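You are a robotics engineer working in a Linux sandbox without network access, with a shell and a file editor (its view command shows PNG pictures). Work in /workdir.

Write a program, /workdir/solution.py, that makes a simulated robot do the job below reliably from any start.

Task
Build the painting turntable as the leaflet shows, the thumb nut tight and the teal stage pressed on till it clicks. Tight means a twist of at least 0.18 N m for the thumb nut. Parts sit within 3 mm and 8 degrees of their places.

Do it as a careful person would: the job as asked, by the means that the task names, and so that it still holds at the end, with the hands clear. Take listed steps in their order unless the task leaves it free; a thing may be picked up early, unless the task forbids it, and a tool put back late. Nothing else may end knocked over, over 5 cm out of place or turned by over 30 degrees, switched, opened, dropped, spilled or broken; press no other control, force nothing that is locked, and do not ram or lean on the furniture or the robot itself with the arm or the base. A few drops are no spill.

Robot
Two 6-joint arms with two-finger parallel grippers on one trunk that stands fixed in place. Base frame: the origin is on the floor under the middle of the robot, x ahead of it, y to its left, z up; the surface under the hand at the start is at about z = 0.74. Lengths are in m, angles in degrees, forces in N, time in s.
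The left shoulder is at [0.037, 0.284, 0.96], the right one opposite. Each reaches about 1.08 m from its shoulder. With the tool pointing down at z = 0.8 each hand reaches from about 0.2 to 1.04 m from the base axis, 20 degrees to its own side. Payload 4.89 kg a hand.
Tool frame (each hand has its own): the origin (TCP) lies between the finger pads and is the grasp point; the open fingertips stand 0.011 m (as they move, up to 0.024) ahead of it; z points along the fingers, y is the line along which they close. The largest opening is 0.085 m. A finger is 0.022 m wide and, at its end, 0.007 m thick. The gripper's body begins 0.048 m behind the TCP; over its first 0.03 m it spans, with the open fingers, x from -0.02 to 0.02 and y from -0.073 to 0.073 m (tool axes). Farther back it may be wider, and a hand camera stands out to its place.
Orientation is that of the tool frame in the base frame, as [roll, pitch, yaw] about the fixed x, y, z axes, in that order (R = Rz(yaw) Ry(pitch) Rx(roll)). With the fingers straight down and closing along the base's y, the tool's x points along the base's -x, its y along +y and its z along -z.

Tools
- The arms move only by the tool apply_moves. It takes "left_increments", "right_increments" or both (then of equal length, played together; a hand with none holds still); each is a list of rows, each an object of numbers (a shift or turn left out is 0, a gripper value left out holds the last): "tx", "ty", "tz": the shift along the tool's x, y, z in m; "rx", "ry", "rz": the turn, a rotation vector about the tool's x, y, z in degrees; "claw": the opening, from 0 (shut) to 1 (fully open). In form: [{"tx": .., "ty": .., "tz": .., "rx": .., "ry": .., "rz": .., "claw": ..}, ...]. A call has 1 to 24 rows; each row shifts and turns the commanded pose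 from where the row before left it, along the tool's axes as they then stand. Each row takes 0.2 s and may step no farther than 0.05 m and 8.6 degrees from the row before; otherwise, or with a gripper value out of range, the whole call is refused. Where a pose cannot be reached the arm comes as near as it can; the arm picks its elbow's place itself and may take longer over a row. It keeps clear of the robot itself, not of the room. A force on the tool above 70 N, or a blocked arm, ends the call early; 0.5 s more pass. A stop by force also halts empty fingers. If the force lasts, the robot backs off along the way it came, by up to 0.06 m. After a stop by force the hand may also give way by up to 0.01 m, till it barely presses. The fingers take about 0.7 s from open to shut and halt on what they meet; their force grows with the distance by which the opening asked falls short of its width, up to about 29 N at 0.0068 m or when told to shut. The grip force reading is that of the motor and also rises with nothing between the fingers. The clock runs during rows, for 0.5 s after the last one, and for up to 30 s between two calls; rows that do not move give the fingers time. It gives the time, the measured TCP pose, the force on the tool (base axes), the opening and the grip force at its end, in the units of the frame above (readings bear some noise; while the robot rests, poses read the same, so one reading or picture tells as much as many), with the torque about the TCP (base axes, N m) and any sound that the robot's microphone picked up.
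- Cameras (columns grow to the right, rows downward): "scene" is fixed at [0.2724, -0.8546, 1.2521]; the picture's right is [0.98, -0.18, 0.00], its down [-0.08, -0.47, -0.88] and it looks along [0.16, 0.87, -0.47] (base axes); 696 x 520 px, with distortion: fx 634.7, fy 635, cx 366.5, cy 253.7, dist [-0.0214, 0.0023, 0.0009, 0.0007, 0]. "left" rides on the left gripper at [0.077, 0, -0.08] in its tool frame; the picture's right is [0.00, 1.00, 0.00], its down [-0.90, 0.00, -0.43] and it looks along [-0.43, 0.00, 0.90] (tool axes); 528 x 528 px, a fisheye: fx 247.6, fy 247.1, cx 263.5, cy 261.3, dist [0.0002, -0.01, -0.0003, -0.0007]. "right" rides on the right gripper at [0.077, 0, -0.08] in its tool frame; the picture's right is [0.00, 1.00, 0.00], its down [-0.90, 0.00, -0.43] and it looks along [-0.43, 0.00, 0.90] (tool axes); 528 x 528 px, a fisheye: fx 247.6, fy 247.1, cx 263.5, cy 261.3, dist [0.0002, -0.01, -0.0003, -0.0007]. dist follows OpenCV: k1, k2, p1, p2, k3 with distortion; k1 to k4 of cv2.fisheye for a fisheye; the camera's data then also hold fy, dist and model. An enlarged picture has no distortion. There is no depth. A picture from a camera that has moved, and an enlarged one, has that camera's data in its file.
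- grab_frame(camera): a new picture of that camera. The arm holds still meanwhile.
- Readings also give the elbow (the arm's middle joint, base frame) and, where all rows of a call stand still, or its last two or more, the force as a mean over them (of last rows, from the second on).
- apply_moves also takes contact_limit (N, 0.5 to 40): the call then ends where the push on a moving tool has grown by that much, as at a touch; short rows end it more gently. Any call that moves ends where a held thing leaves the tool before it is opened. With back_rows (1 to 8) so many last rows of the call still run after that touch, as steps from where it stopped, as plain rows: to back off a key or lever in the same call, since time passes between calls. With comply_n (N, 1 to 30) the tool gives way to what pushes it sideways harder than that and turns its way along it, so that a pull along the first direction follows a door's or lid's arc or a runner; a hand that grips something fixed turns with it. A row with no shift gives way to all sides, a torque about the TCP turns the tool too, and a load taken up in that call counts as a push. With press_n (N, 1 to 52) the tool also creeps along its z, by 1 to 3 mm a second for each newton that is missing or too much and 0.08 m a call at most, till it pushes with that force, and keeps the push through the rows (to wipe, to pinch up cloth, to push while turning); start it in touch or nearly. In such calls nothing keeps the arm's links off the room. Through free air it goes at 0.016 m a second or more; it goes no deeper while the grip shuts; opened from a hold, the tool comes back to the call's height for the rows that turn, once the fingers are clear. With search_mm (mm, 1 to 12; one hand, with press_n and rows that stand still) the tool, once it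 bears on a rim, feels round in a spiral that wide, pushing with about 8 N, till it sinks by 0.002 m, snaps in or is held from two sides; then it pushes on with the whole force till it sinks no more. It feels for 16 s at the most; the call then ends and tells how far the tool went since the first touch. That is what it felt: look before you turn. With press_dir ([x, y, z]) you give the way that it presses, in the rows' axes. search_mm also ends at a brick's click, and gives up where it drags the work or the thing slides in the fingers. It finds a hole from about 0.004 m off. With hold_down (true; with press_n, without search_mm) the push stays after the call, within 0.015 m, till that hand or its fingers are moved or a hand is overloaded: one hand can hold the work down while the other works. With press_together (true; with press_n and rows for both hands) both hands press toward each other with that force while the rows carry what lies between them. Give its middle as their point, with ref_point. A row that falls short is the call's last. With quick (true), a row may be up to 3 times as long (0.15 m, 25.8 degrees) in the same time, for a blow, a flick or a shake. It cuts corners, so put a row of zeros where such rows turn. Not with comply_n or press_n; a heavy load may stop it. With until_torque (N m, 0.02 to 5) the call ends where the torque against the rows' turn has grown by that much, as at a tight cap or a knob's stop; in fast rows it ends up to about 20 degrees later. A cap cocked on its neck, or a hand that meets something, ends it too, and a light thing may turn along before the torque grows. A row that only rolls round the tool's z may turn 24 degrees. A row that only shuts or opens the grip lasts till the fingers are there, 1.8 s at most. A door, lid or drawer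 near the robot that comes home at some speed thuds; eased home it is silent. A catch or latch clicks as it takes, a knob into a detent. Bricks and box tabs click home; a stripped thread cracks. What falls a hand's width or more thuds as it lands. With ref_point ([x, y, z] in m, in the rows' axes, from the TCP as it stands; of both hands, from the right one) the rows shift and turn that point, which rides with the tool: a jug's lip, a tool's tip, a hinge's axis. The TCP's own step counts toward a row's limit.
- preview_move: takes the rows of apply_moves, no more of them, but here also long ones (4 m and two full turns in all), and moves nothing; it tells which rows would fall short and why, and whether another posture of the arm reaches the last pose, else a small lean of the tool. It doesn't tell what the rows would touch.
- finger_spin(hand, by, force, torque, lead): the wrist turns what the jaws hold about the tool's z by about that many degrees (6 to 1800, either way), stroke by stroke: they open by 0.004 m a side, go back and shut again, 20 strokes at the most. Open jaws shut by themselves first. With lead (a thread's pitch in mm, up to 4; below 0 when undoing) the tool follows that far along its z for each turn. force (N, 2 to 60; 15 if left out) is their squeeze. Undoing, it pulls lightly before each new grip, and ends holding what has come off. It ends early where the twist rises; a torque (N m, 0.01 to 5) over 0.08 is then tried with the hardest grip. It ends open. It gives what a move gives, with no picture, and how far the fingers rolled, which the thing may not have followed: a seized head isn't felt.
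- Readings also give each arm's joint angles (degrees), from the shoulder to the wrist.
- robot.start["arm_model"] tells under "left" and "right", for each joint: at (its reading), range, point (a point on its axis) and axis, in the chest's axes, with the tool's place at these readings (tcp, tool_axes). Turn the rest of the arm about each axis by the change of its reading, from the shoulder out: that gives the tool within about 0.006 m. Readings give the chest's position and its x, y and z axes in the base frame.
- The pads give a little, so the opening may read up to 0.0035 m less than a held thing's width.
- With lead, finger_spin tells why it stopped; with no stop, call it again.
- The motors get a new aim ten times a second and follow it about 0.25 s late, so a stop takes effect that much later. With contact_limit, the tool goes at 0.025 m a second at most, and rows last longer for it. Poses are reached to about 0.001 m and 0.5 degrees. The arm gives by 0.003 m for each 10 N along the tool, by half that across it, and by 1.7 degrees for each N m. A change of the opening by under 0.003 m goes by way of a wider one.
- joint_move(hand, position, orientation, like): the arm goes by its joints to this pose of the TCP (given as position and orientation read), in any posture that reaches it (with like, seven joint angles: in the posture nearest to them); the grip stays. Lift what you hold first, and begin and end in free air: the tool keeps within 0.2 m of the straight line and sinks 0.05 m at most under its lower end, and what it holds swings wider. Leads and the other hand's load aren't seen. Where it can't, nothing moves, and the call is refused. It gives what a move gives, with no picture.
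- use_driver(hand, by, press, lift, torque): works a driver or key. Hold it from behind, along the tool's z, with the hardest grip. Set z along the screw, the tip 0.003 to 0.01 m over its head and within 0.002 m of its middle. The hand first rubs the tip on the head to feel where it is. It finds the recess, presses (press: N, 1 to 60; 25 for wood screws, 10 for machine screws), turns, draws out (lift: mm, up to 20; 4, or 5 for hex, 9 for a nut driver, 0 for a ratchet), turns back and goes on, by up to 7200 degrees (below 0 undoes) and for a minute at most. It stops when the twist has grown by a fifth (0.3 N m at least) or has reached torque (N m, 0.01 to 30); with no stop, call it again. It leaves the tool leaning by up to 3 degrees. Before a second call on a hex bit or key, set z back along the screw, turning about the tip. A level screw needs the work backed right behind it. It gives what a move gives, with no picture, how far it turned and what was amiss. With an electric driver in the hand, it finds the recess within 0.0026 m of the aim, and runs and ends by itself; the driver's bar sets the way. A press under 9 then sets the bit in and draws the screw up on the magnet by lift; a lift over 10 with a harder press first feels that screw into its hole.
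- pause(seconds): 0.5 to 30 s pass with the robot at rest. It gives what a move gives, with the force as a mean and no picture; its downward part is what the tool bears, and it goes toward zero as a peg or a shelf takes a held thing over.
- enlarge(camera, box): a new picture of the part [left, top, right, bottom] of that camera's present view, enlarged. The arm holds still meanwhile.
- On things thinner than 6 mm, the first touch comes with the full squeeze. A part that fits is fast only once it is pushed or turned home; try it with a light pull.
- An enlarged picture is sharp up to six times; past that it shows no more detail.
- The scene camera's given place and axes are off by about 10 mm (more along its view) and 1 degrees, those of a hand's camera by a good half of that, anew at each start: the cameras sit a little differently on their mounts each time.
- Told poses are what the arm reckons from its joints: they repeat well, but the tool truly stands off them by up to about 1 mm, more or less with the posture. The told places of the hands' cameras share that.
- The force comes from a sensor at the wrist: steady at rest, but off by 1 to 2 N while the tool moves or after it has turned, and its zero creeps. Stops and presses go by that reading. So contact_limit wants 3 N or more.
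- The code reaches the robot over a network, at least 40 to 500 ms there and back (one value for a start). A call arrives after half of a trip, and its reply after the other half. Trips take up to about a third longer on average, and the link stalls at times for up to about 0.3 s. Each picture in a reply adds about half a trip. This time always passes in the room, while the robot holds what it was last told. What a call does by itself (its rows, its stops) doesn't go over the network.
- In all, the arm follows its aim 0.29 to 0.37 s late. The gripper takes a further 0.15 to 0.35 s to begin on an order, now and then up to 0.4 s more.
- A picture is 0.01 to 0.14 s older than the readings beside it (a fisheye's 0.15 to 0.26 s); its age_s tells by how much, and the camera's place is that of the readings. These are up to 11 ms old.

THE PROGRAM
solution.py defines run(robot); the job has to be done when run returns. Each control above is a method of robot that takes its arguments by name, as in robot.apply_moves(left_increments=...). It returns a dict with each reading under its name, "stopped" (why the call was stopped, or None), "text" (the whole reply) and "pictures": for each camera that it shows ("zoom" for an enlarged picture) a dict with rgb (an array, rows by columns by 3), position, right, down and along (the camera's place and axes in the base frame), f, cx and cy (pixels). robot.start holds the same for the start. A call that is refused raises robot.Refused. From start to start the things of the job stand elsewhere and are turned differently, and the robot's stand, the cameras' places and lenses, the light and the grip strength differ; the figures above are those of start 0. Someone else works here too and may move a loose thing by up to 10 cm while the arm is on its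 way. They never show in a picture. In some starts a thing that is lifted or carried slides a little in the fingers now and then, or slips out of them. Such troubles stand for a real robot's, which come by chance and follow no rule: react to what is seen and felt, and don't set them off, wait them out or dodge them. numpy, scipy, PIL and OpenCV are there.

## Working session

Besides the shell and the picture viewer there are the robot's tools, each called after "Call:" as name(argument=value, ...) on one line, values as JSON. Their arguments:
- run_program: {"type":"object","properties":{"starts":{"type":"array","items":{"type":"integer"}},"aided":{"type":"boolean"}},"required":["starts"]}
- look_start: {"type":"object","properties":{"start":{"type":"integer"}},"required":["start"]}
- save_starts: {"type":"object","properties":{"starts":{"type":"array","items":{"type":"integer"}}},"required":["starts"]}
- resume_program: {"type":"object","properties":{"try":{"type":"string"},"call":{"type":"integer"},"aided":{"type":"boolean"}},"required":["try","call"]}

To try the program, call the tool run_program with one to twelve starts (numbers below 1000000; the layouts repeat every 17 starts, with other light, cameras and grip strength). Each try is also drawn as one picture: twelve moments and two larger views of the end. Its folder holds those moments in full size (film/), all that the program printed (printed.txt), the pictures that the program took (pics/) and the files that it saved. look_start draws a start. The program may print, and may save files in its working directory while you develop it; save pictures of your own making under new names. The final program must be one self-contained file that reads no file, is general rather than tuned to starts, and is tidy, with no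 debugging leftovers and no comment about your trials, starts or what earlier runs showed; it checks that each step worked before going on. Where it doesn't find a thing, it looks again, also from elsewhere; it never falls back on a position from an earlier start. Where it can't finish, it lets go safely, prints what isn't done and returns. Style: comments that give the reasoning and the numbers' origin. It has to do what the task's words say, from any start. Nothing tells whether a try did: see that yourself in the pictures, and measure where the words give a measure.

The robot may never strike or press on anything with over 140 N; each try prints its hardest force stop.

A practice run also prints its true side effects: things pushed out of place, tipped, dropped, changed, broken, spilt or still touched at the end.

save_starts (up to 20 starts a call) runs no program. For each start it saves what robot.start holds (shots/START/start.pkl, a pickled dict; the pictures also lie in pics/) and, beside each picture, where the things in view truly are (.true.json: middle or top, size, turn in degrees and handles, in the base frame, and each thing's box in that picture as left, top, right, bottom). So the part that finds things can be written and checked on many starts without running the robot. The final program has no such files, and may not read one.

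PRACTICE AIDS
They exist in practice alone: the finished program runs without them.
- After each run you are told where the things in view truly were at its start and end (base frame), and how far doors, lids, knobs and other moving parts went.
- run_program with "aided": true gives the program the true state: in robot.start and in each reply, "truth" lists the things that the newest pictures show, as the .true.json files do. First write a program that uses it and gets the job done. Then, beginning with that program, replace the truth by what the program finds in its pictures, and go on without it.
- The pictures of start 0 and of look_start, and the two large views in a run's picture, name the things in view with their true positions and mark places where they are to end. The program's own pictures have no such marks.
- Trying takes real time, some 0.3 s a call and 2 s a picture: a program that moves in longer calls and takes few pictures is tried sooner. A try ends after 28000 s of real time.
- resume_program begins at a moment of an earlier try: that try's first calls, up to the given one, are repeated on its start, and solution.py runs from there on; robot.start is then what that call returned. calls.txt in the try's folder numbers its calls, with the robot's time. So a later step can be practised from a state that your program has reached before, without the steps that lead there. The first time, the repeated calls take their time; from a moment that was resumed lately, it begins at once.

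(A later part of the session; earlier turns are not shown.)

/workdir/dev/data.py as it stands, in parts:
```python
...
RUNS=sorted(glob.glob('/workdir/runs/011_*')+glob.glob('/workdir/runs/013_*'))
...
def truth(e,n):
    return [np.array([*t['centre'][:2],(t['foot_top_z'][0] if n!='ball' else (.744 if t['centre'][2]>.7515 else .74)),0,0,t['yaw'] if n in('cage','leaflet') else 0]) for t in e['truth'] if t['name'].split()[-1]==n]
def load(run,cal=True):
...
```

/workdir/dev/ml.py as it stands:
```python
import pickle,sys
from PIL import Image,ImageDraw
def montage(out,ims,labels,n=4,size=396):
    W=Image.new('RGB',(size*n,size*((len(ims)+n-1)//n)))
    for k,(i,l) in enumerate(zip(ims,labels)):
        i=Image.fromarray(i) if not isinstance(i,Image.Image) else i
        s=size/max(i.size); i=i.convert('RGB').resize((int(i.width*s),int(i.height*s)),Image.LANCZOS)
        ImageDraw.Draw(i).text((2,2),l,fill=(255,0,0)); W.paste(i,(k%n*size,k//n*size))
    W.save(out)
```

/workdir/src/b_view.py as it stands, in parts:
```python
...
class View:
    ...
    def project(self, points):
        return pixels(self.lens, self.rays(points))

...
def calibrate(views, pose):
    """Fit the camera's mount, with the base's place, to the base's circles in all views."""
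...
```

View /workdir/m1.png

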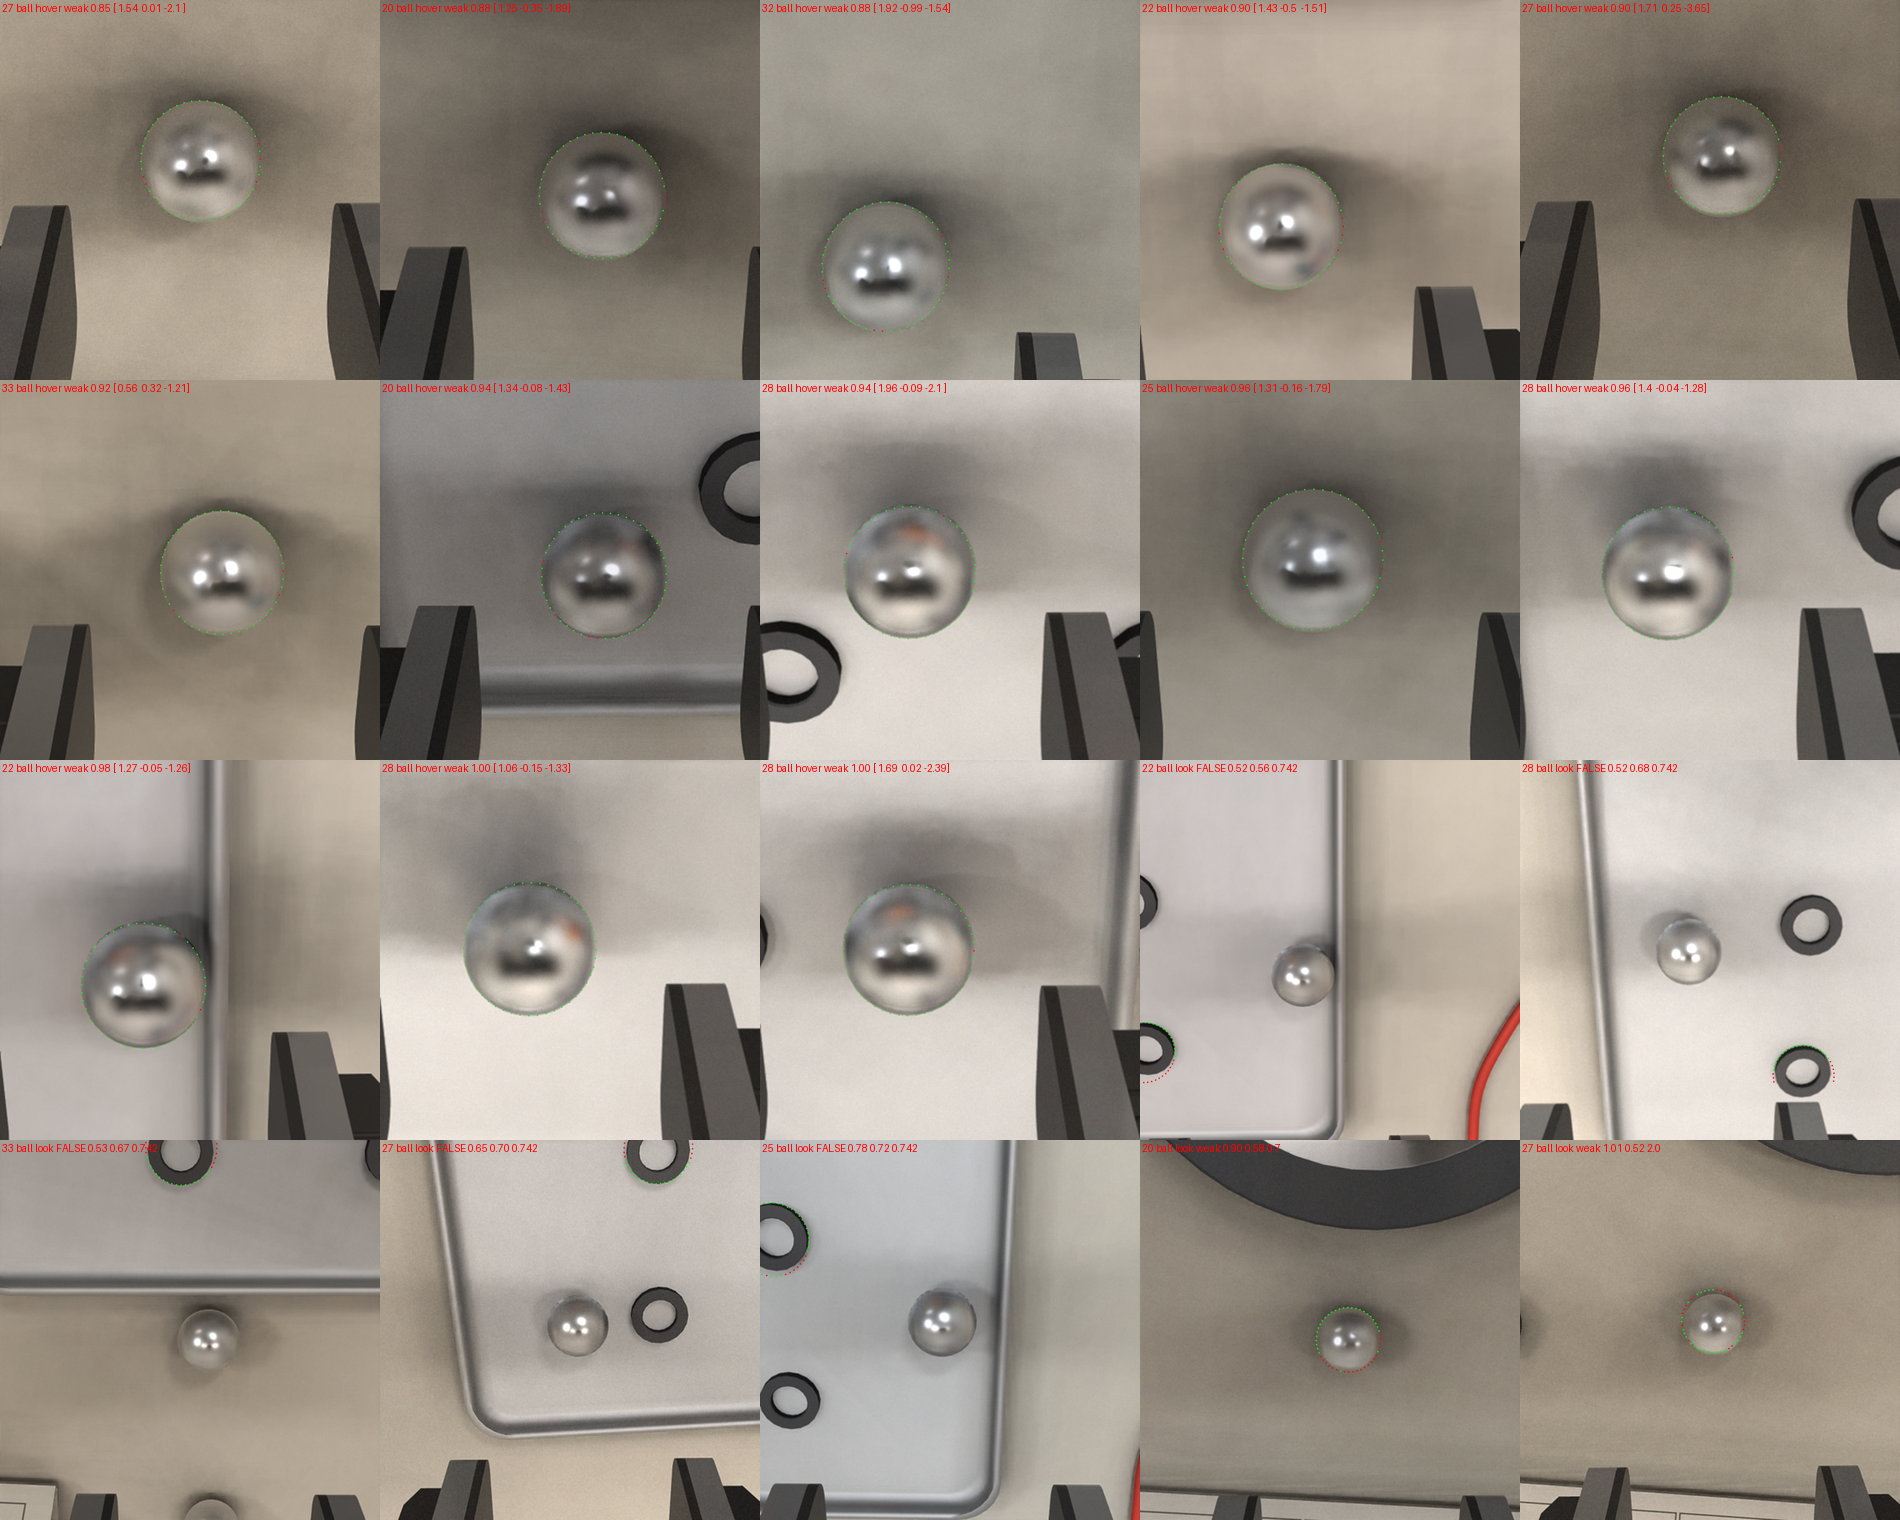

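```bash
cd /workdir && python3 - <<'E'
import sys;sys.path.insert(0,'dev')
from data import *
L,M=load('runs/005_start14',False)
for h in M:
    E=[e for e in L if e['tag'] in('cal',) and e['cam']==h]
    print(calibrate([e['v'] for e in E],truth(E[0],'base')[0]),M[h])
for r in('003','005','006','007','008','009','010'): pickle.dump(M,open(f'runs/{r}_start14/mount.pkl','wb'))
ims=[];lab=[]
SP=Part('spindle',[Wall(0.0039,0.010,0.0185)],0.004,0.0185,None,None)
for r,tags in(('003',['spindle']),('008',['turntable platter_done','collar_wide']),('009',['collar_wide','nut_wide','collar_done']),('010',['collar_done','nut_done','stage_wide','stage_over','stage_done'])):
    L,_=load(f'runs/{r}_start14')
    for e in L:
        if e['tag'] in tags:
            v=e['v'];T=truth(e,'base')
            T=T[0] if T else truth(e,'platter')[0]
            c=v.project(np.r_[T[:2],.805]);w=int(.02*v.lens['f']/np.linalg.norm(v.eye-np.r_[T[:2],.805]))
            ims.append(cv2.getRectSubPix(np.array(e['pic']['rgb']),(2*w,2*w),tuple(c)) if 'stage' not in e['tag'] else e['pic']['rgb']);lab.append(r+e['tag'])
for run in RUNS[:4]:
    L,_=load(run);e=L[11];v=e['v'];T=truth(e,'base')[0]
    c=v.project(np.r_[T[:2],.805]);w=int(.02*v.lens['f']/np.linalg.norm(v.eye-np.r_[T[:2],.805]))
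    ims.append(cv2.getRectSubPix(np.array(e['pic']['rgb']),(2*w,2*w),tuple(c)));lab.append(run[-2:])
montage('m1.png',ims,lab,5,330)
L,_=load('runs/010_start14');print({k:v for k,v in L[-1]['state'].items() if 'allow' in k or k=='heard'})
E
grep -n "STOP\|>>" runs/010_start14/printed.txt | cut -c1-260 | sort -u -k2 | head -12
```

```text
(array([ 0.57, -0.06,  0.74,  0.  ,  0.  ,  0.  ]), np.float64(1.0)) [-2.51 -8.32 -0.68  0.26  0.23 -6.12]
(array([ 0.57, -0.06,  0.74,  0.  ,  0.  ,  0.  ]), np.float64(0.7551622418879056)) [ -8.32 -14.78   8.37   0.21  -0.1  -15.08]
{"right joints allow a turn about the tool's z of": [150.0, -190.0], 'heard': 'snap'}
16:   >> ["stopped in row 15 (right hand): the force on the tool changed by as much as was asked; the commanded pose now lies on the row's line, as far along as the tool got"]
118:   >> ["stopped in row 17 (right hand): the force on the tool changed by as much as was asked; the commanded pose now lies on the row's line, as far along as the tool got"]
42:   >> ["stopped in row 5 (right hand): the force on the tool changed by as much as was asked; the commanded pose now lies on the row's line, as far along as the tool got"]
126:   >> ['heard: snap']
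85:   >> ['stopped in row 3 (right hand): the torque grew by the amount asked; the commanded pose is now the measured one']
7:   >> []
14:STOP stopped in row 15 (right hand): the force on the tool changed by as mu
116:STOP stopped in row 17 (right hand): the force on the tool changed by as mu
83:STOP stopped in row 3 (right hand): the torque grew by the amount asked; th
40:STOP stopped in row 5 (right hand): the force on the tool changed by as muc
```

View /workdir/m1.png

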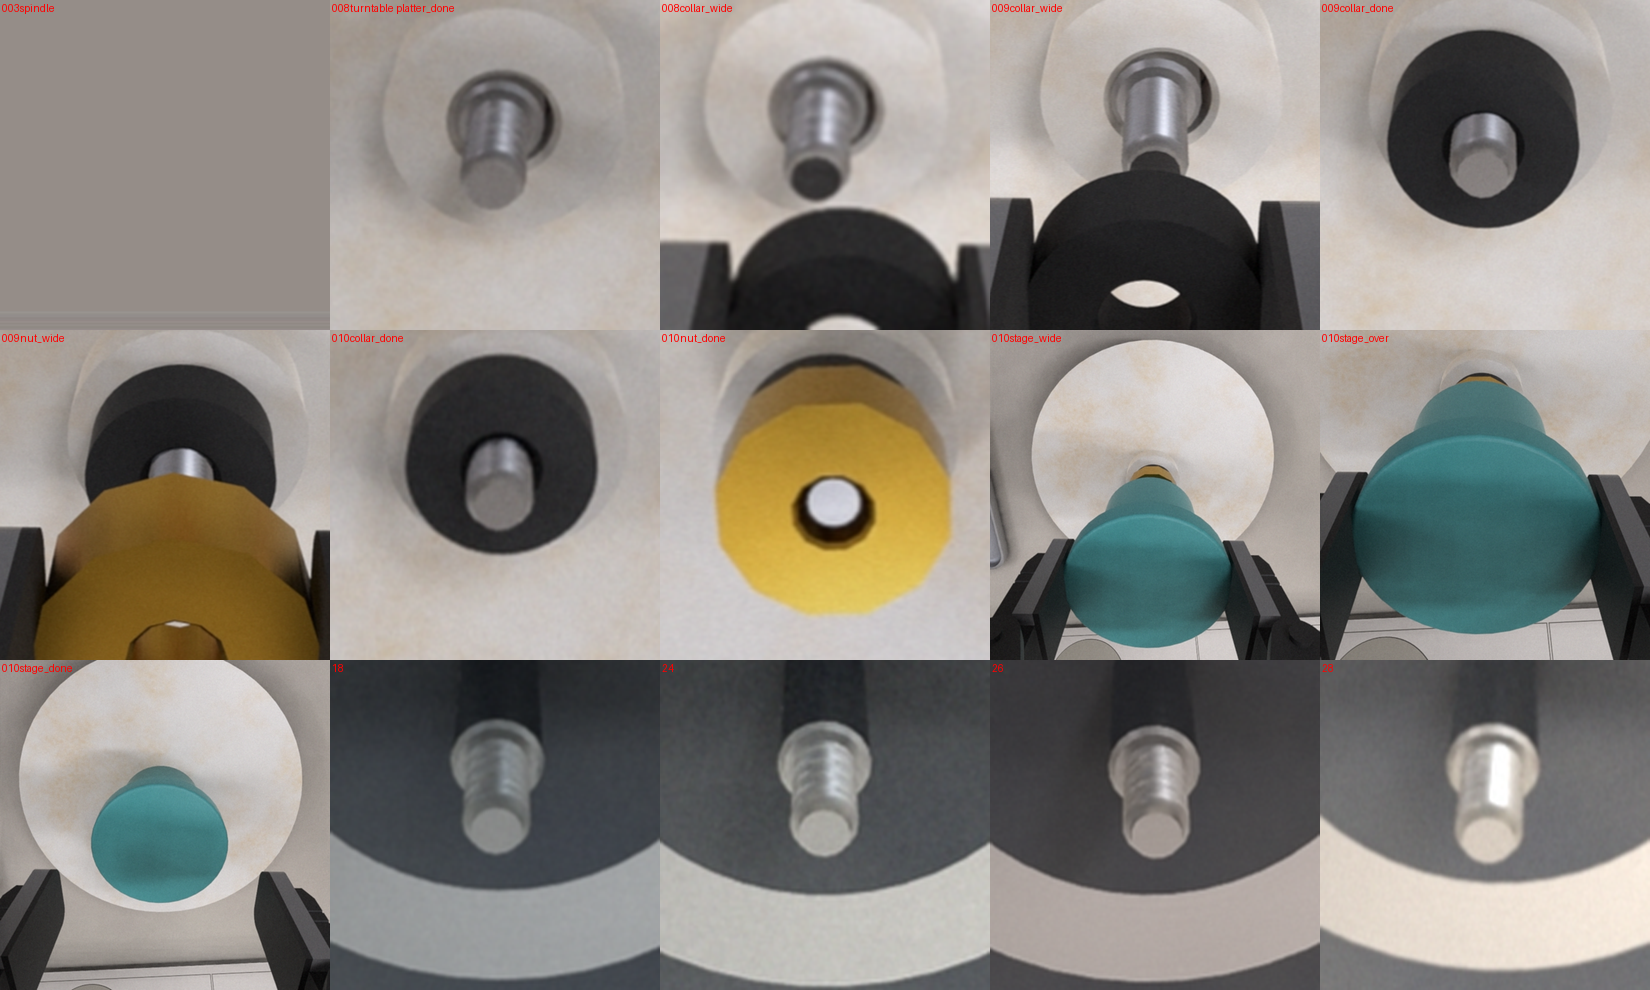

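```bash
cd /workdir; ls; ls src dev; cat src/a_head.py src/b_view.py
```

```text
dev
dump.py
m1.png
m2.png
m3.png
mont.py
pics
runs
shots
solution.py
src
start0
dev:
a1.py
a2.py
collect.py
data.py
lib0.py
ml.py
t_cal.py
t_close.py
t_crop.py
t_det.py
t_dim.py
t_fit.py
t_plan.py

src:
a_head.py
b_view.py
c_find.py
"""Build the painting turntable: cage, six balls, platter, collar, thumb nut, stage.

Every part is round and of known size, so it is found by ring-shaped filters in pictures
flattened onto the table, and measured by fitting its outline in close pictures of the hand
cameras. Those are first calibrated on the circles of the base. Lengths are in m, angles in
degrees, all in the robot's base frame unless said otherwise.
"""
from collections import namedtuple

import cv2
import numpy as np
from scipy import ndimage
from scipy.optimize import least_squares
from scipy.spatial.transform import Rotation

MM = 0.001
UP = np.array([0.0, 0.0, 1.0])
TABLE = 0.74
PAN = TABLE + 4 * MM                # floor of the two parts pans


class GiveUp(Exception):
    """The job cannot go on; the text says why."""


# ------------------------------------------------------------------------------------------
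# The parts. Sizes were measured with the gripper and in calibrated pictures.
# ------------------------------------------------------------------------------------------

# A round wall of a part: radius (below 0 for a hole), height of its foot and its top, the
# mix of red, green and blue that is higher on the part than beside it (None where that may
# go either way), and its middle.
Wall = namedtuple('Wall', 'radius foot top mix x y', defaults=(None, 0.0, 0.0))
# width: what the fingers grip; tips: height of the fingertips over the part's foot.
Part = namedtuple('Part', 'name walls radius height width tips')

DARK = (-1 / 3, -1 / 3, -1 / 3)
ORANGE = (0.7, 0.0, -0.7)
GOLD = (0.4, 0.4, -0.8)
TEAL = (-0.8, 0.4, 0.4)

BALL_RADIUS = 9.5 * MM
RACE = 50 * MM                      # radius of the circle on which the balls run
POCKETS = [(RACE * np.cos(a), RACE * np.sin(a)) for a in np.radians(np.arange(0, 360, 60))]

BASE = Part('base', [Wall(0.0409, 0.014, 0.014, DARK), Wall(-0.059, 0.014, 0.014, DARK),
                     Wall(0.075, 0.0057, 0.0128, DARK)], 0.075, 0.014, None, None)
CAGE = Part('cage', [Wall(*ring, ORANGE, *at) for at in POCKETS
                     for ring in ((0.0135, 0.0, 0.008), (-0.0103, 0.0007, 0.0074))],
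            0.064, 0.017, 0.0295, 0.0075)
BALL = Part('ball', [], BALL_RADIUS, 0.019, 0.019, 0.005)
PLATTER = Part('platter', [Wall(0.07497, 0.002, 0.005)], 0.075, 0.017, 0.032, 0.0065)
COLLAR = Part('collar', [Wall(0.012, 0.0, 0.009, DARK)], 0.012, 0.009, 0.024, 0.002)
NUT = Part('thumb nut', [Wall(0.0137, 0.0, 0.012, GOLD)], 0.014, 0.012, 0.028, 0.003)
STAGE = Part('stage', [Wall(0.0278, 0.039, 0.048, TEAL)], 0.028, 0.048, 0.056, 0.032)


# ------------------------------------------------------------------------------------------
# Pictures and outline fits
# ------------------------------------------------------------------------------------------

# The hand camera's nominal place and axes (right, down, along) in the tool frame.
CAMERA_AT = np.array([0.077, 0.0, -0.08])
CAMERA_AXES = np.array([[0, 1, 0], [-0.90259, 0, -0.43051], [-0.43051, 0, 0.90259]])


def turn(axis, degrees):
    return Rotation.from_euler(axis, degrees, degrees=True).as_matrix()


def spin(vector):
    return Rotation.from_rotvec(vector, degrees=True).as_matrix()


def gap(a, b):
    """Distance between two places as seen from above."""
    return float(np.hypot(a[0] - b[0], a[1] - b[1]))


def fingertip(opening):
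    """How far the fingertips stand ahead of the TCP: they swing on links 57 mm long."""
    return 0.0245 - 0.05715 + np.sqrt(0.05715 ** 2 - (opening / 2 - 0.005) ** 2)


def pixels(lens, v):
    """Where points, given in a camera's axes, lie in its picture."""
    if lens.get('model') == 'fisheye':
        off = np.hypot(v[..., 0], v[..., 1]) + 1e-9
        angle = np.arctan2(off, v[..., 2])
        scale = angle * np.polyval([*lens['dist'][::-1], 1], np.minimum(angle, 1.3) ** 2) / off
    else:
        scale = 1 / np.maximum(v[..., 2], 1e-3)
    return (v[..., :2] * scale[..., None] * [lens['f'], lens.get('fy', lens['f'])]
            + [lens['cx'], lens['cy']])


class View:
    """A hand camera's picture with the tool pose it was taken from.

    mount is the camera's error on the hand (shift in mm, turn in degrees). The array is the
    arm's own, so a calibration also corrects the pictures taken before it.
    """

    def __init__(self, picture, position, axes, opening, mount):
        self.lens = picture
        self.rgb = cv2.GaussianBlur(np.asarray(picture['rgb'], np.float32), (0, 0), 0.7)
        self.position, self.axes, self.opening, self.mount = position, axes, opening, mount
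        # The lighter things in a picture are the table and the pans, which are nearly grey.
        some = self.rgb[::6, ::6].reshape(-1, 3) + 1
        self.typical = np.median(some[some.min(1) >= np.percentile(some.min(1), 60)], axis=0)

    @property
    def eye(self):
        return self.position + self.axes @ (CAMERA_AT + self.mount[:3] * MM)

    def rays(self, points):
        return (points - self.eye) @ (self.axes @ spin(self.mount[3:]) @ CAMERA_AXES.T)

    def project(self, points):
        return pixels(self.lens, self.rays(points))

    def sample(self, points, image=None):
        """The picture, or an image made from it, at a two-dimensional array of points."""
        return cv2.remap(self.rgb if image is None else image,
                         self.project(points).astype(np.float32), None,
                         cv2.INTER_LINEAR, borderMode=cv2.BORDER_REPLICATE)

    def shows(self, points, margin=1.5 * MM):
        """Which points are in the picture and not behind the hand's own fingers."""
        v = self.rays(points)
        at = pixels(self.lens, v)
        seen = ((at > 2) & (at < np.array(self.rgb.shape[1::-1]) - 3)).all(-1)
        seen &= v[..., 2] > 0.5 * np.linalg.norm(v, axis=-1)    # the lens ends at 60 degrees
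        eye = CAMERA_AT + self.mount[:3] * MM
        ray = (points - self.position) @ self.axes - eye
        for x in (0.02, 0.0115, 0.0, -0.0115):                  # slices through the gripper
            share = (x - eye[0]) / np.minimum(ray[..., 0], -1e-6)
            out = np.abs(eye[1] + share * ray[..., 1]) - self.opening / 2
            back = fingertip(self.opening) - eye[2] - share * ray[..., 2]
            finger = (back > -margin) & (out > -margin) & (out < 0.017 + margin) & (x < 0.02)
            inner = np.interp(back, (0.036, 0.065, 0.066), (0, -self.opening / 3, -1))
            links = (back > 0.036) & (out > inner - margin) & (out < back + 0.005)
            seen &= ~((share < 1.02) & (finger | links))
        return seen


def posed(points, pose):
    """A pose is the middle of a part's foot followed by a rotation vector."""
    return points @ spin(pose[3:]).T + pose[:3]


def outline(part, eye):
    """The part's outline seen from eye, all in its own axes: points, outward normals, mixes."""
    if part is BALL:
        along = eye - BALL_RADIUS * UP
        sine = BALL_RADIUS / np.linalg.norm(along)
        along /= np.linalg.norm(along)
        across = np.linalg.svd(along[None])[2][1:]
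        a = np.linspace(0, 2 * np.pi, 48, endpoint=False)
        normals = np.c_[np.cos(a), np.sin(a)] @ across * np.sqrt(1 - sine ** 2) + sine * along
        return BALL_RADIUS * (UP + normals), normals, np.zeros((len(a), 3))
    pieces = []
    for wall in part.walls:
        count = int(np.clip(abs(wall.radius) * 8000 / len(part.walls), 16, 120))
        a = np.linspace(0, 2 * np.pi, count, endpoint=False)
        normals = np.c_[np.cos(a), np.sin(a), 0 * a]
        points = normals * wall.radius + [wall.x, wall.y, 0]
        # A wall that faces the camera ends at its foot, one that faces away at its top.
        facing = ((eye - points) * normals).sum(1) > 0
        points[:, 2] = np.where(facing, wall.foot, wall.top)
        pieces.append((points, normals, np.tile(wall.mix or (0, 0, 0), (count, 1))))
        if part.radius < 0.05:              # seen close up, the near top edge shows as well
            top = np.c_[points[facing, :2], np.full(facing.sum(), wall.top)]
            pieces.append((top[::2], normals[facing][::2], 0 * top[::2]))
    return [np.concatenate(piece) for piece in zip(*pieces)]


class Outline:
    """What a view shows of a part's outline if the part has the pose given."""

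    def __init__(self, view, part, pose):
        axes = spin(pose[3:])
        local, normals, mixes = outline(part, (view.eye - pose[:3]) @ axes)
        seen = view.shows(posed(local, pose))
        self.hidden = seen.mean() < 0.25
        seen |= self.hidden
        self.view, self.pose, self.local, self.mixes = view, pose, local[seen], mixes[seen]
        self.points, self.normals = posed(self.local, pose), normals[seen] @ axes.T
        sight = self.points - view.eye
        self.along = np.cross(self.normals, sight if part is BALL else axes[:, 2])
        self.along /= np.linalg.norm(self.along, axis=1, keepdims=True)
        self.pixel = np.linalg.norm(sight, axis=1).mean() / view.lens['f']

    def strength(self, fall):
        """Edge strength from the fall of colour outward; the outline's points come first."""
        return np.where(self.mixes.any(1)[:, None], (fall * self.mixes[:, None]).sum(2),
                        np.linalg.norm(fall, axis=2) / np.sqrt(3))

    def vote(self, reach, rise):
        """The pose, within reach sideways and rise in height, that puts most points on edges."""
        step = max(0.35 * MM, self.pixel)
        sight = self.points.mean(0) - self.view.eye
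        x, y, z = np.meshgrid(*[np.arange(-reach, reach, step)] * 2,
                              np.linspace(-rise, rise, 1 + 2 * int(np.ceil(rise / 0.003))))
        shifts = np.c_[x.flat, y.flat, 0 * z.ravel()] + np.outer(z, sight / sight[2])
        inside, outside = (self.view.sample((self.points + k * self.normals)[:, None] + shifts)
                           for k in (-step, step))
        votes = np.tanh(self.strength(inside - outside) / 8).sum(0)
        return self.pose + np.r_[shifts[votes.argmax()], 0, 0, 0]

    def find_edges(self, reach):
        """Takes the strongest edge across each point, within reach of it."""
        half = int(max(reach / self.pixel, 1.5) * 2) + 1
        steps = np.arange(-half - 3, half + 4) * self.pixel / 2
        lines = self.points[:, None] + steps[:, None] * self.normals[:, None]
        # Lines side by side are averaged against the camera's grain.
        colours = np.mean([self.view.sample(lines + k * self.pixel * self.along[:, None])
                           for k in (-2, -1, 0, 1, 2)], axis=0)
        strength = self.strength(-2 * ndimage.gaussian_filter1d(colours, 1.4, axis=1, order=1))
        best = strength[:, 3:-3].argmax(1) + 3
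        before, peak, after = (strength[np.arange(len(best)), best + k] for k in (-1, 0, 1))
        self.found = (peak > 1.2) & (peak > before) & (peak > after)    # grey levels a pixel
        self.found &= not self.hidden
        shift = (before - after) / np.minimum(2 * (before - 2 * peak + after), -1e-6)
        offset = steps[best] + np.clip(shift, -1, 1) * self.pixel / 2
        self.edges = self.view.project(self.points + offset[:, None] * self.normals)
        tangent = self.view.project(self.points + MM * self.along) - self.view.project(self.points)
        # Across the edge in the picture, scaled so that misses come out in mm.
        self.across = tangent[:, ::-1] * [1, -1] / ((tangent ** 2).sum(1, keepdims=True) + 1e-9)
        return self

    def misses(self, pose):
        here = self.view.project(posed(self.local, pose))
        return ((self.edges - here) * self.across).sum(1)[self.found]

    def support(self, pose):
        """The share of the visible outline that has an edge within 0.4 mm."""
        return (np.abs(self.misses(pose)) < 0.4).sum() / len(self.found)


def fit(view, part, pose, reach=5 * MM, rise=0.0, tilt=0.0):
    """Fit a part's outline to a view; gives its pose and the support that the picture lends it.

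    The guess may be off by about reach sideways, by rise in height and by tilt degrees.
    """
    start, windows = np.array(pose, float), [reach, reach, reach / 2, MM, 0.7 * MM]
    if part.radius < 0.05:                  # small parts have other edges close to the outline
        start, windows = Outline(view, part, start).vote(reach, rise), [0.7 * MM, 0.6 * MM]
    free = np.diag([reach, reach, rise, tilt, tilt, 5.0 * (part is CAGE)])
    free = free[free.any(1)]
    change = np.zeros(len(free))
    for window in windows:
        edges = Outline(view, part, start + change @ free).find_edges(window)

        def errors(x):
            # Cauchy's loss, so that stray edges count for little.
            misses = edges.misses(start + x @ free) / (window / MM / 5)
            return np.r_[np.sign(misses) * np.sqrt(np.log1p(misses ** 2)), x / 2]

        change = least_squares(errors, change, max_nfev=20).x
    return start + change @ free, edges.support(start + change @ free)


def calibrate(views, pose):
    """Fit the camera's mount, with the base's place, to the base's circles in all views."""
    mount, pose = views[0].mount, np.array(pose, float)
    x = np.r_[mount, pose[:2] / MM]
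    for window in (8 * MM, 4 * MM, 2 * MM, 1 * MM):
        edges = [Outline(view, BASE, pose).find_edges(window) for view in views]

        def errors(x):
            mount[:], pose[:2] = x[:6], x[6:] * MM
            return np.concatenate([e.misses(pose) for e in edges] + [x[:6] / 100])

        x = least_squares(errors, x, loss='cauchy', f_scale=window / MM / 8, max_nfev=25).x
        errors(x)
    return pose, min(e.support(pose) for e in edges)
```

```bash
cd /workdir; cat src/c_find.py; cat dev/data.py
```

```text
# ------------------------------------------------------------------------------------------
# Finding things
# ------------------------------------------------------------------------------------------

WORK_AREA = (0.19, -0.66, 1.08, 0.60)       # what the two arms reach of the table


def around(place, reach):
    return place[0] - reach, place[1] - reach, place[0] + reach, place[1] + reach


def ramp(x, zero, one):
    return np.clip((x - zero) / (one - zero), 0, 1).astype(np.float32)


def blur(image, sigma):
    return cv2.GaussianBlur(image.astype(np.float32), (0, 0), sigma)


class Leaflet:
    """The leaflet's stand. It is in the hands' way, and its print looks like the parts."""

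    HALF_WIDTH, HEIGHT, DEPTH, SLOPE = 0.21, 0.265, 0.193, np.tan(np.radians(30))

    def __init__(self, views):
        self.foot, self.axes = np.array([0.0, 0.0, TABLE]), np.eye(3)
        lights = [np.log(view.rgb.mean(2) + 20) for view in views]

        def edges(back, side, up, step):
            """The sideways change of light that each view sees at points of a leaning plane."""
            points = np.dstack([back + up * self.SLOPE, side, up]) @ self.axes.T + self.foot
            seen = np.array([view.shows(points, 4 * MM) for view in views])
            change = np.gradient([v.sample(points, i) for v, i in zip(views, lights)], axis=2)
            return np.tanh(change / step / 15) * seen, seen.sum(0)

        # The sheet is the leaning plane on which the print falls together in all views.
        step = 3 * MM
        x, y = np.mgrid[0.4:1.15:step, -0.65:0.6:step]
        agreement = np.zeros(x.shape)
        for up in np.arange(0.04, self.HEIGHT, 0.016):
            change, count = edges(x, y, 0 * x + up, step)
            agreement += (change.sum(0) ** 2 - (change ** 2).sum(0)) / (count + 1) ** 1.5
        along = np.arange(-self.HALF_WIDTH, self.HALF_WIDTH + 1e-6, step) / step
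        found = []
        for yaw in np.arange(-25, 25.1, 0.5):
            rows = np.arange(-35, 36)[:, None] + along * np.tan(np.radians(yaw))
            score = cv2.filter2D(agreement, -1, ramp(np.abs(rows), 1.5, 0),
                                 borderType=cv2.BORDER_CONSTANT)
            found.append((score.max(), x.flat[score.argmax()], y.flat[score.argmax()], yaw))
        _, self.foot[0], self.foot[1], yaw = max(found)
        self.axes = turn('z', yaw)

        # Its sides are the two lines, a sheet's width apart, that run all the way up.
        up, side = np.mgrid[0.02:0.25:0.004, -0.33:0.33:MM]
        change, count = edges(0 * up, side, up, MM)
        line = np.abs(change.sum(1)).sum(0) / (count.sum(0) + len(up))
        line = ndimage.uniform_filter1d(line, 9)
        width = int(2 * self.HALF_WIDTH / MM) - 4
        shift = side[0, np.argmax(line[width:] * line[:-width]) + width // 2]
        self.foot += shift * self.axes[:, 1]

    def distance(self, points):
        """How far points are from the wedge that the stand fills."""
        back, side, up = np.moveaxis((points - self.foot) @ self.axes, -1, 0)
        face = (up * self.SLOPE - back) / np.hypot(1, self.SLOPE)
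        outside = np.maximum.reduce([face, -back, back - self.DEPTH, up - self.HEIGHT, 0 * up])
        return np.hypot(outside, np.maximum(np.abs(side) - self.HALF_WIDTH, 0))

    def hides(self, points, eye):
        points, eye = (points - self.foot) @ self.axes, (eye - self.foot) @ self.axes
        normal = np.array([1, 0, -self.SLOPE])
        share = (eye @ normal) / (eye @ normal - np.maximum(points @ normal, 0))
        hit = eye + share[..., None] * (points - eye)
        return (points @ normal > 0.008) & (np.abs(hit[..., 1]) < self.HALF_WIDTH)


class Plan:
    """Views flattened onto a level plane and blended; what lies off that plane blurs away.

    Colours are relative to each view's typical colour, which takes out exposure and cast.
    """

    def __init__(self, views, height, area, step, leaflet=None):
        x, y = np.meshgrid(np.arange(area[0], area[2], step), np.arange(area[1], area[3], step),
                           indexing='ij')
        self.points, self.step = np.dstack([x, y, 0 * x + height]), step
        total, weights = np.full(self.points.shape, 1e-6), np.full(x.shape, 1e-6)
        for view in views:
            seen = view.shows(self.points, 3 * MM)
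            if leaflet:
                seen &= ~leaflet.hides(self.points, view.eye)
            inset = cv2.distanceTransform(seen.astype(np.uint8), cv2.DIST_L2, 3) * step
            # A view's sharpness on the plane falls quickly with distance and slant.
            weight = ramp(inset, 0, 0.02) / ((self.points - view.eye) ** 2).sum(2) ** 2
            total += view.sample(self.points) / view.typical * weight[..., None]
            weights += weight
        self.seen = weights > 1e-3
        self.rgb = (total / weights[..., None]).astype(np.float32)
        self.grey = self.rgb.mean(2)

    def ring(self, image, inner, outer, harmonic=None):
        """The mean of an image over a ring round each point; radii in mm."""
        reach = int(outer * MM / self.step) + 1
        dx, dy = np.mgrid[-reach:reach + 1, -reach:reach + 1]
        radius = np.hypot(dx, dy) * self.step / MM
        kernel = ((radius >= inner) & (radius <= outer)).astype(np.float32)
        kernel /= kernel.sum()
        if harmonic:
            kernel *= harmonic(6 * np.arctan2(dy, dx))
        return cv2.filter2D(image, -1, kernel)

    def spokes(self, image, radius, count):
        """The image at count places on a circle round each point; radius in mm."""
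        shifts = radius * MM / self.step * np.exp(2j * np.pi * np.arange(count) / count)
        return np.array([cv2.warpAffine(image, np.array([[1, 0, s.real], [0, 1, s.imag]]),
                                        image.shape[::-1], borderMode=cv2.BORDER_REPLICATE)
                         for s in shifts])

    def tinted(self, hue, spread):
        hsv = cv2.cvtColor(self.rgb, cv2.COLOR_RGB2HSV)
        return ramp(np.abs(hsv[..., 0] - hue), spread + 6, spread) * ramp(hsv[..., 1], 0.12, 0.28)

    def likeness(self, part):
        """How much each point looks like the part's middle (1 is a clear find), and its yaw."""
        yaw = np.zeros(self.grey.shape)
        light = np.log(blur(self.grey, 1.5 * MM / self.step) + 0.02)
        if part is BASE:                    # dark in the middle and at the rim, light outside
            outside = np.sort(self.spokes(self.ring(light, 0, 6), 92, 12), axis=0)[2]
            score = np.minimum(outside - self.ring(light, 62, 72),
                               outside - self.ring(light, 10, 36)) / 0.7
        elif part is CAGE:                  # orange, six times round
            orange = self.tinted(23, 12)
            six = self.ring(orange, 20, 63, np.cos) + 1j * self.ring(orange, 20, 63, np.sin)
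            score = np.abs(six) / 0.25 * self.ring(orange, 7, 14)
            yaw = np.degrees(np.angle(six)) / 6
        elif part is BALL:                  # a glint with a darker, but not black, rim all round
            rim = np.sort(self.spokes(light, 8, 12), axis=0)
            black = ramp(self.ring(light, 14, 20) - self.ring(light, 5, 8), 0.3, 0.5)
            score = (self.ring(light, 0, 3.5) - (rim[-2] + rim[5]) / 2) / 0.2 * (1 - black)
            score *= ramp(self.ring(self.tinted(35, 25), 5, 13), 0.35, 0.2)
        elif part is PLATTER:               # a step down to the outside, all round
            steps = self.spokes(light, 71, 36) - self.spokes(light, 78, 36)
            score = np.clip(steps / 0.04, -1, 1).mean(0) * ramp(self.ring(light, 20, 70), -0.4, -0.1)
        elif part is COLLAR:
            score = (np.median(self.spokes(light, 21, 12), axis=0)
                     - self.spokes(light, 9, 8).max(0)) / 0.9
            score *= 1 - self.ring(self.tinted(35, 25) * ramp(self.rgb[..., 0], 0.5, 0.6), 5, 11)
        elif part is NUT:
            gold = self.tinted(49, 15)
            score = self.ring(gold, 6, 12) - 1.5 * self.ring(gold, 20, 26)
        else:
            teal = self.tinted(175, 20)
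            score = (self.ring(teal, 0, 27) - 0.5 * self.ring(teal, 29, 36)
                     - self.ring(teal, 50, 60))
        # Parts lie on something light: the table, a pan or the platter.
        ground = np.median(self.spokes(light, part.radius / MM + 18, 12), axis=0)
        return score * self.seen * (0.4 + 0.6 * ramp(ground, -0.7, -0.45)), yaw


def candidates(views, part, area, floor=(TABLE + PAN) / 2, leaflet=None, least=0.3):
    """Likely poses of a part that stands on the floor given, each with its score, best first."""
    face = {'cage': 0.006, 'platter': 0.005, 'ball': 0.012}.get(part.name, part.height)
    step = float(np.clip((area[3] - area[1]) / 400, 0.7 * MM, 1.5 * MM))
    plan = Plan(views, floor + face, area, step * (1.7 if part.radius > 0.05 else 1), leaflet)
    score, yaw = plan.likeness(part)
    score = blur(score, 0.8)
    peaks = (score == ndimage.maximum_filter(score, int(2.4 * part.radius / plan.step)))
    found = [(float(score[at]), np.array([*plan.points[at][:2], floor, 0, 0, yaw[at]]))
             for at in zip(*np.nonzero(peaks & (score > least)))]
    return sorted(found, key=lambda item: -item[0])

import pickle,glob,sys,os,numpy as np
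sys.path.insert(0,'/workdir/dev')
from ml import montage
exec(''.join(open(f).read() for f in sorted(glob.glob('/workdir/src/[a-y]_*.py'))))
np.set_printoptions(precision=2,suppress=True,linewidth=200)
RUNS=sorted(glob.glob('/workdir/runs/011_*')+glob.glob('/workdir/runs/013_*'))
NAMES={'base':BASE,'cage':CAGE,'ball':BALL,'platter':PLATTER,'collar':COLLAR,'nut':NUT,'stage':STAGE}
def truth(e,n):
    return [np.array([*t['centre'][:2],(t['foot_top_z'][0] if n!='ball' else (.744 if t['centre'][2]>.7515 else .74)),0,0,t['yaw'] if n in('cage','leaflet') else 0]) for t in e['truth'] if t['name'].split()[-1]==n]
def load(run,cal=True):
    L=pickle.load(open(run+'/log.pkl','rb'))
    M={h:np.zeros(6) for h in('left','right')}
    if cal and os.path.exists(run+'/mount.pkl'): M=pickle.load(open(run+'/mount.pkl','rb'))
    L=[e for e in L if e['cam']!='scene']
    for e in L:
        h=e['cam'];s=e['state']
        e['v']=View(e['pic'],np.array(s[h+'_position']),turn('xyz',s[h+'_orientation']),s[h+'_opening'],M[h])
    return L,M
def draw(v,part=None,pose=None,k=2,im=None):
    if im is None: im=cv2.resize(np.array(v.lens['rgb']),None,fx=k,fy=k,interpolation=cv2.INTER_CUBIC)
    if part is not None:
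        e=Outline(v,part,pose).find_edges(.0007);P=v.project(e.local@spin(pose[3:]).T+pose[:3]);ok=e.found.copy();ok[ok]=abs(e.misses(pose))<.45
        for p,o in zip(P,ok): cv2.circle(im,tuple(int(x) for x in (p+.5)*k),2,(0,255,0) if o else (255,0,0),-1)
    return im
```

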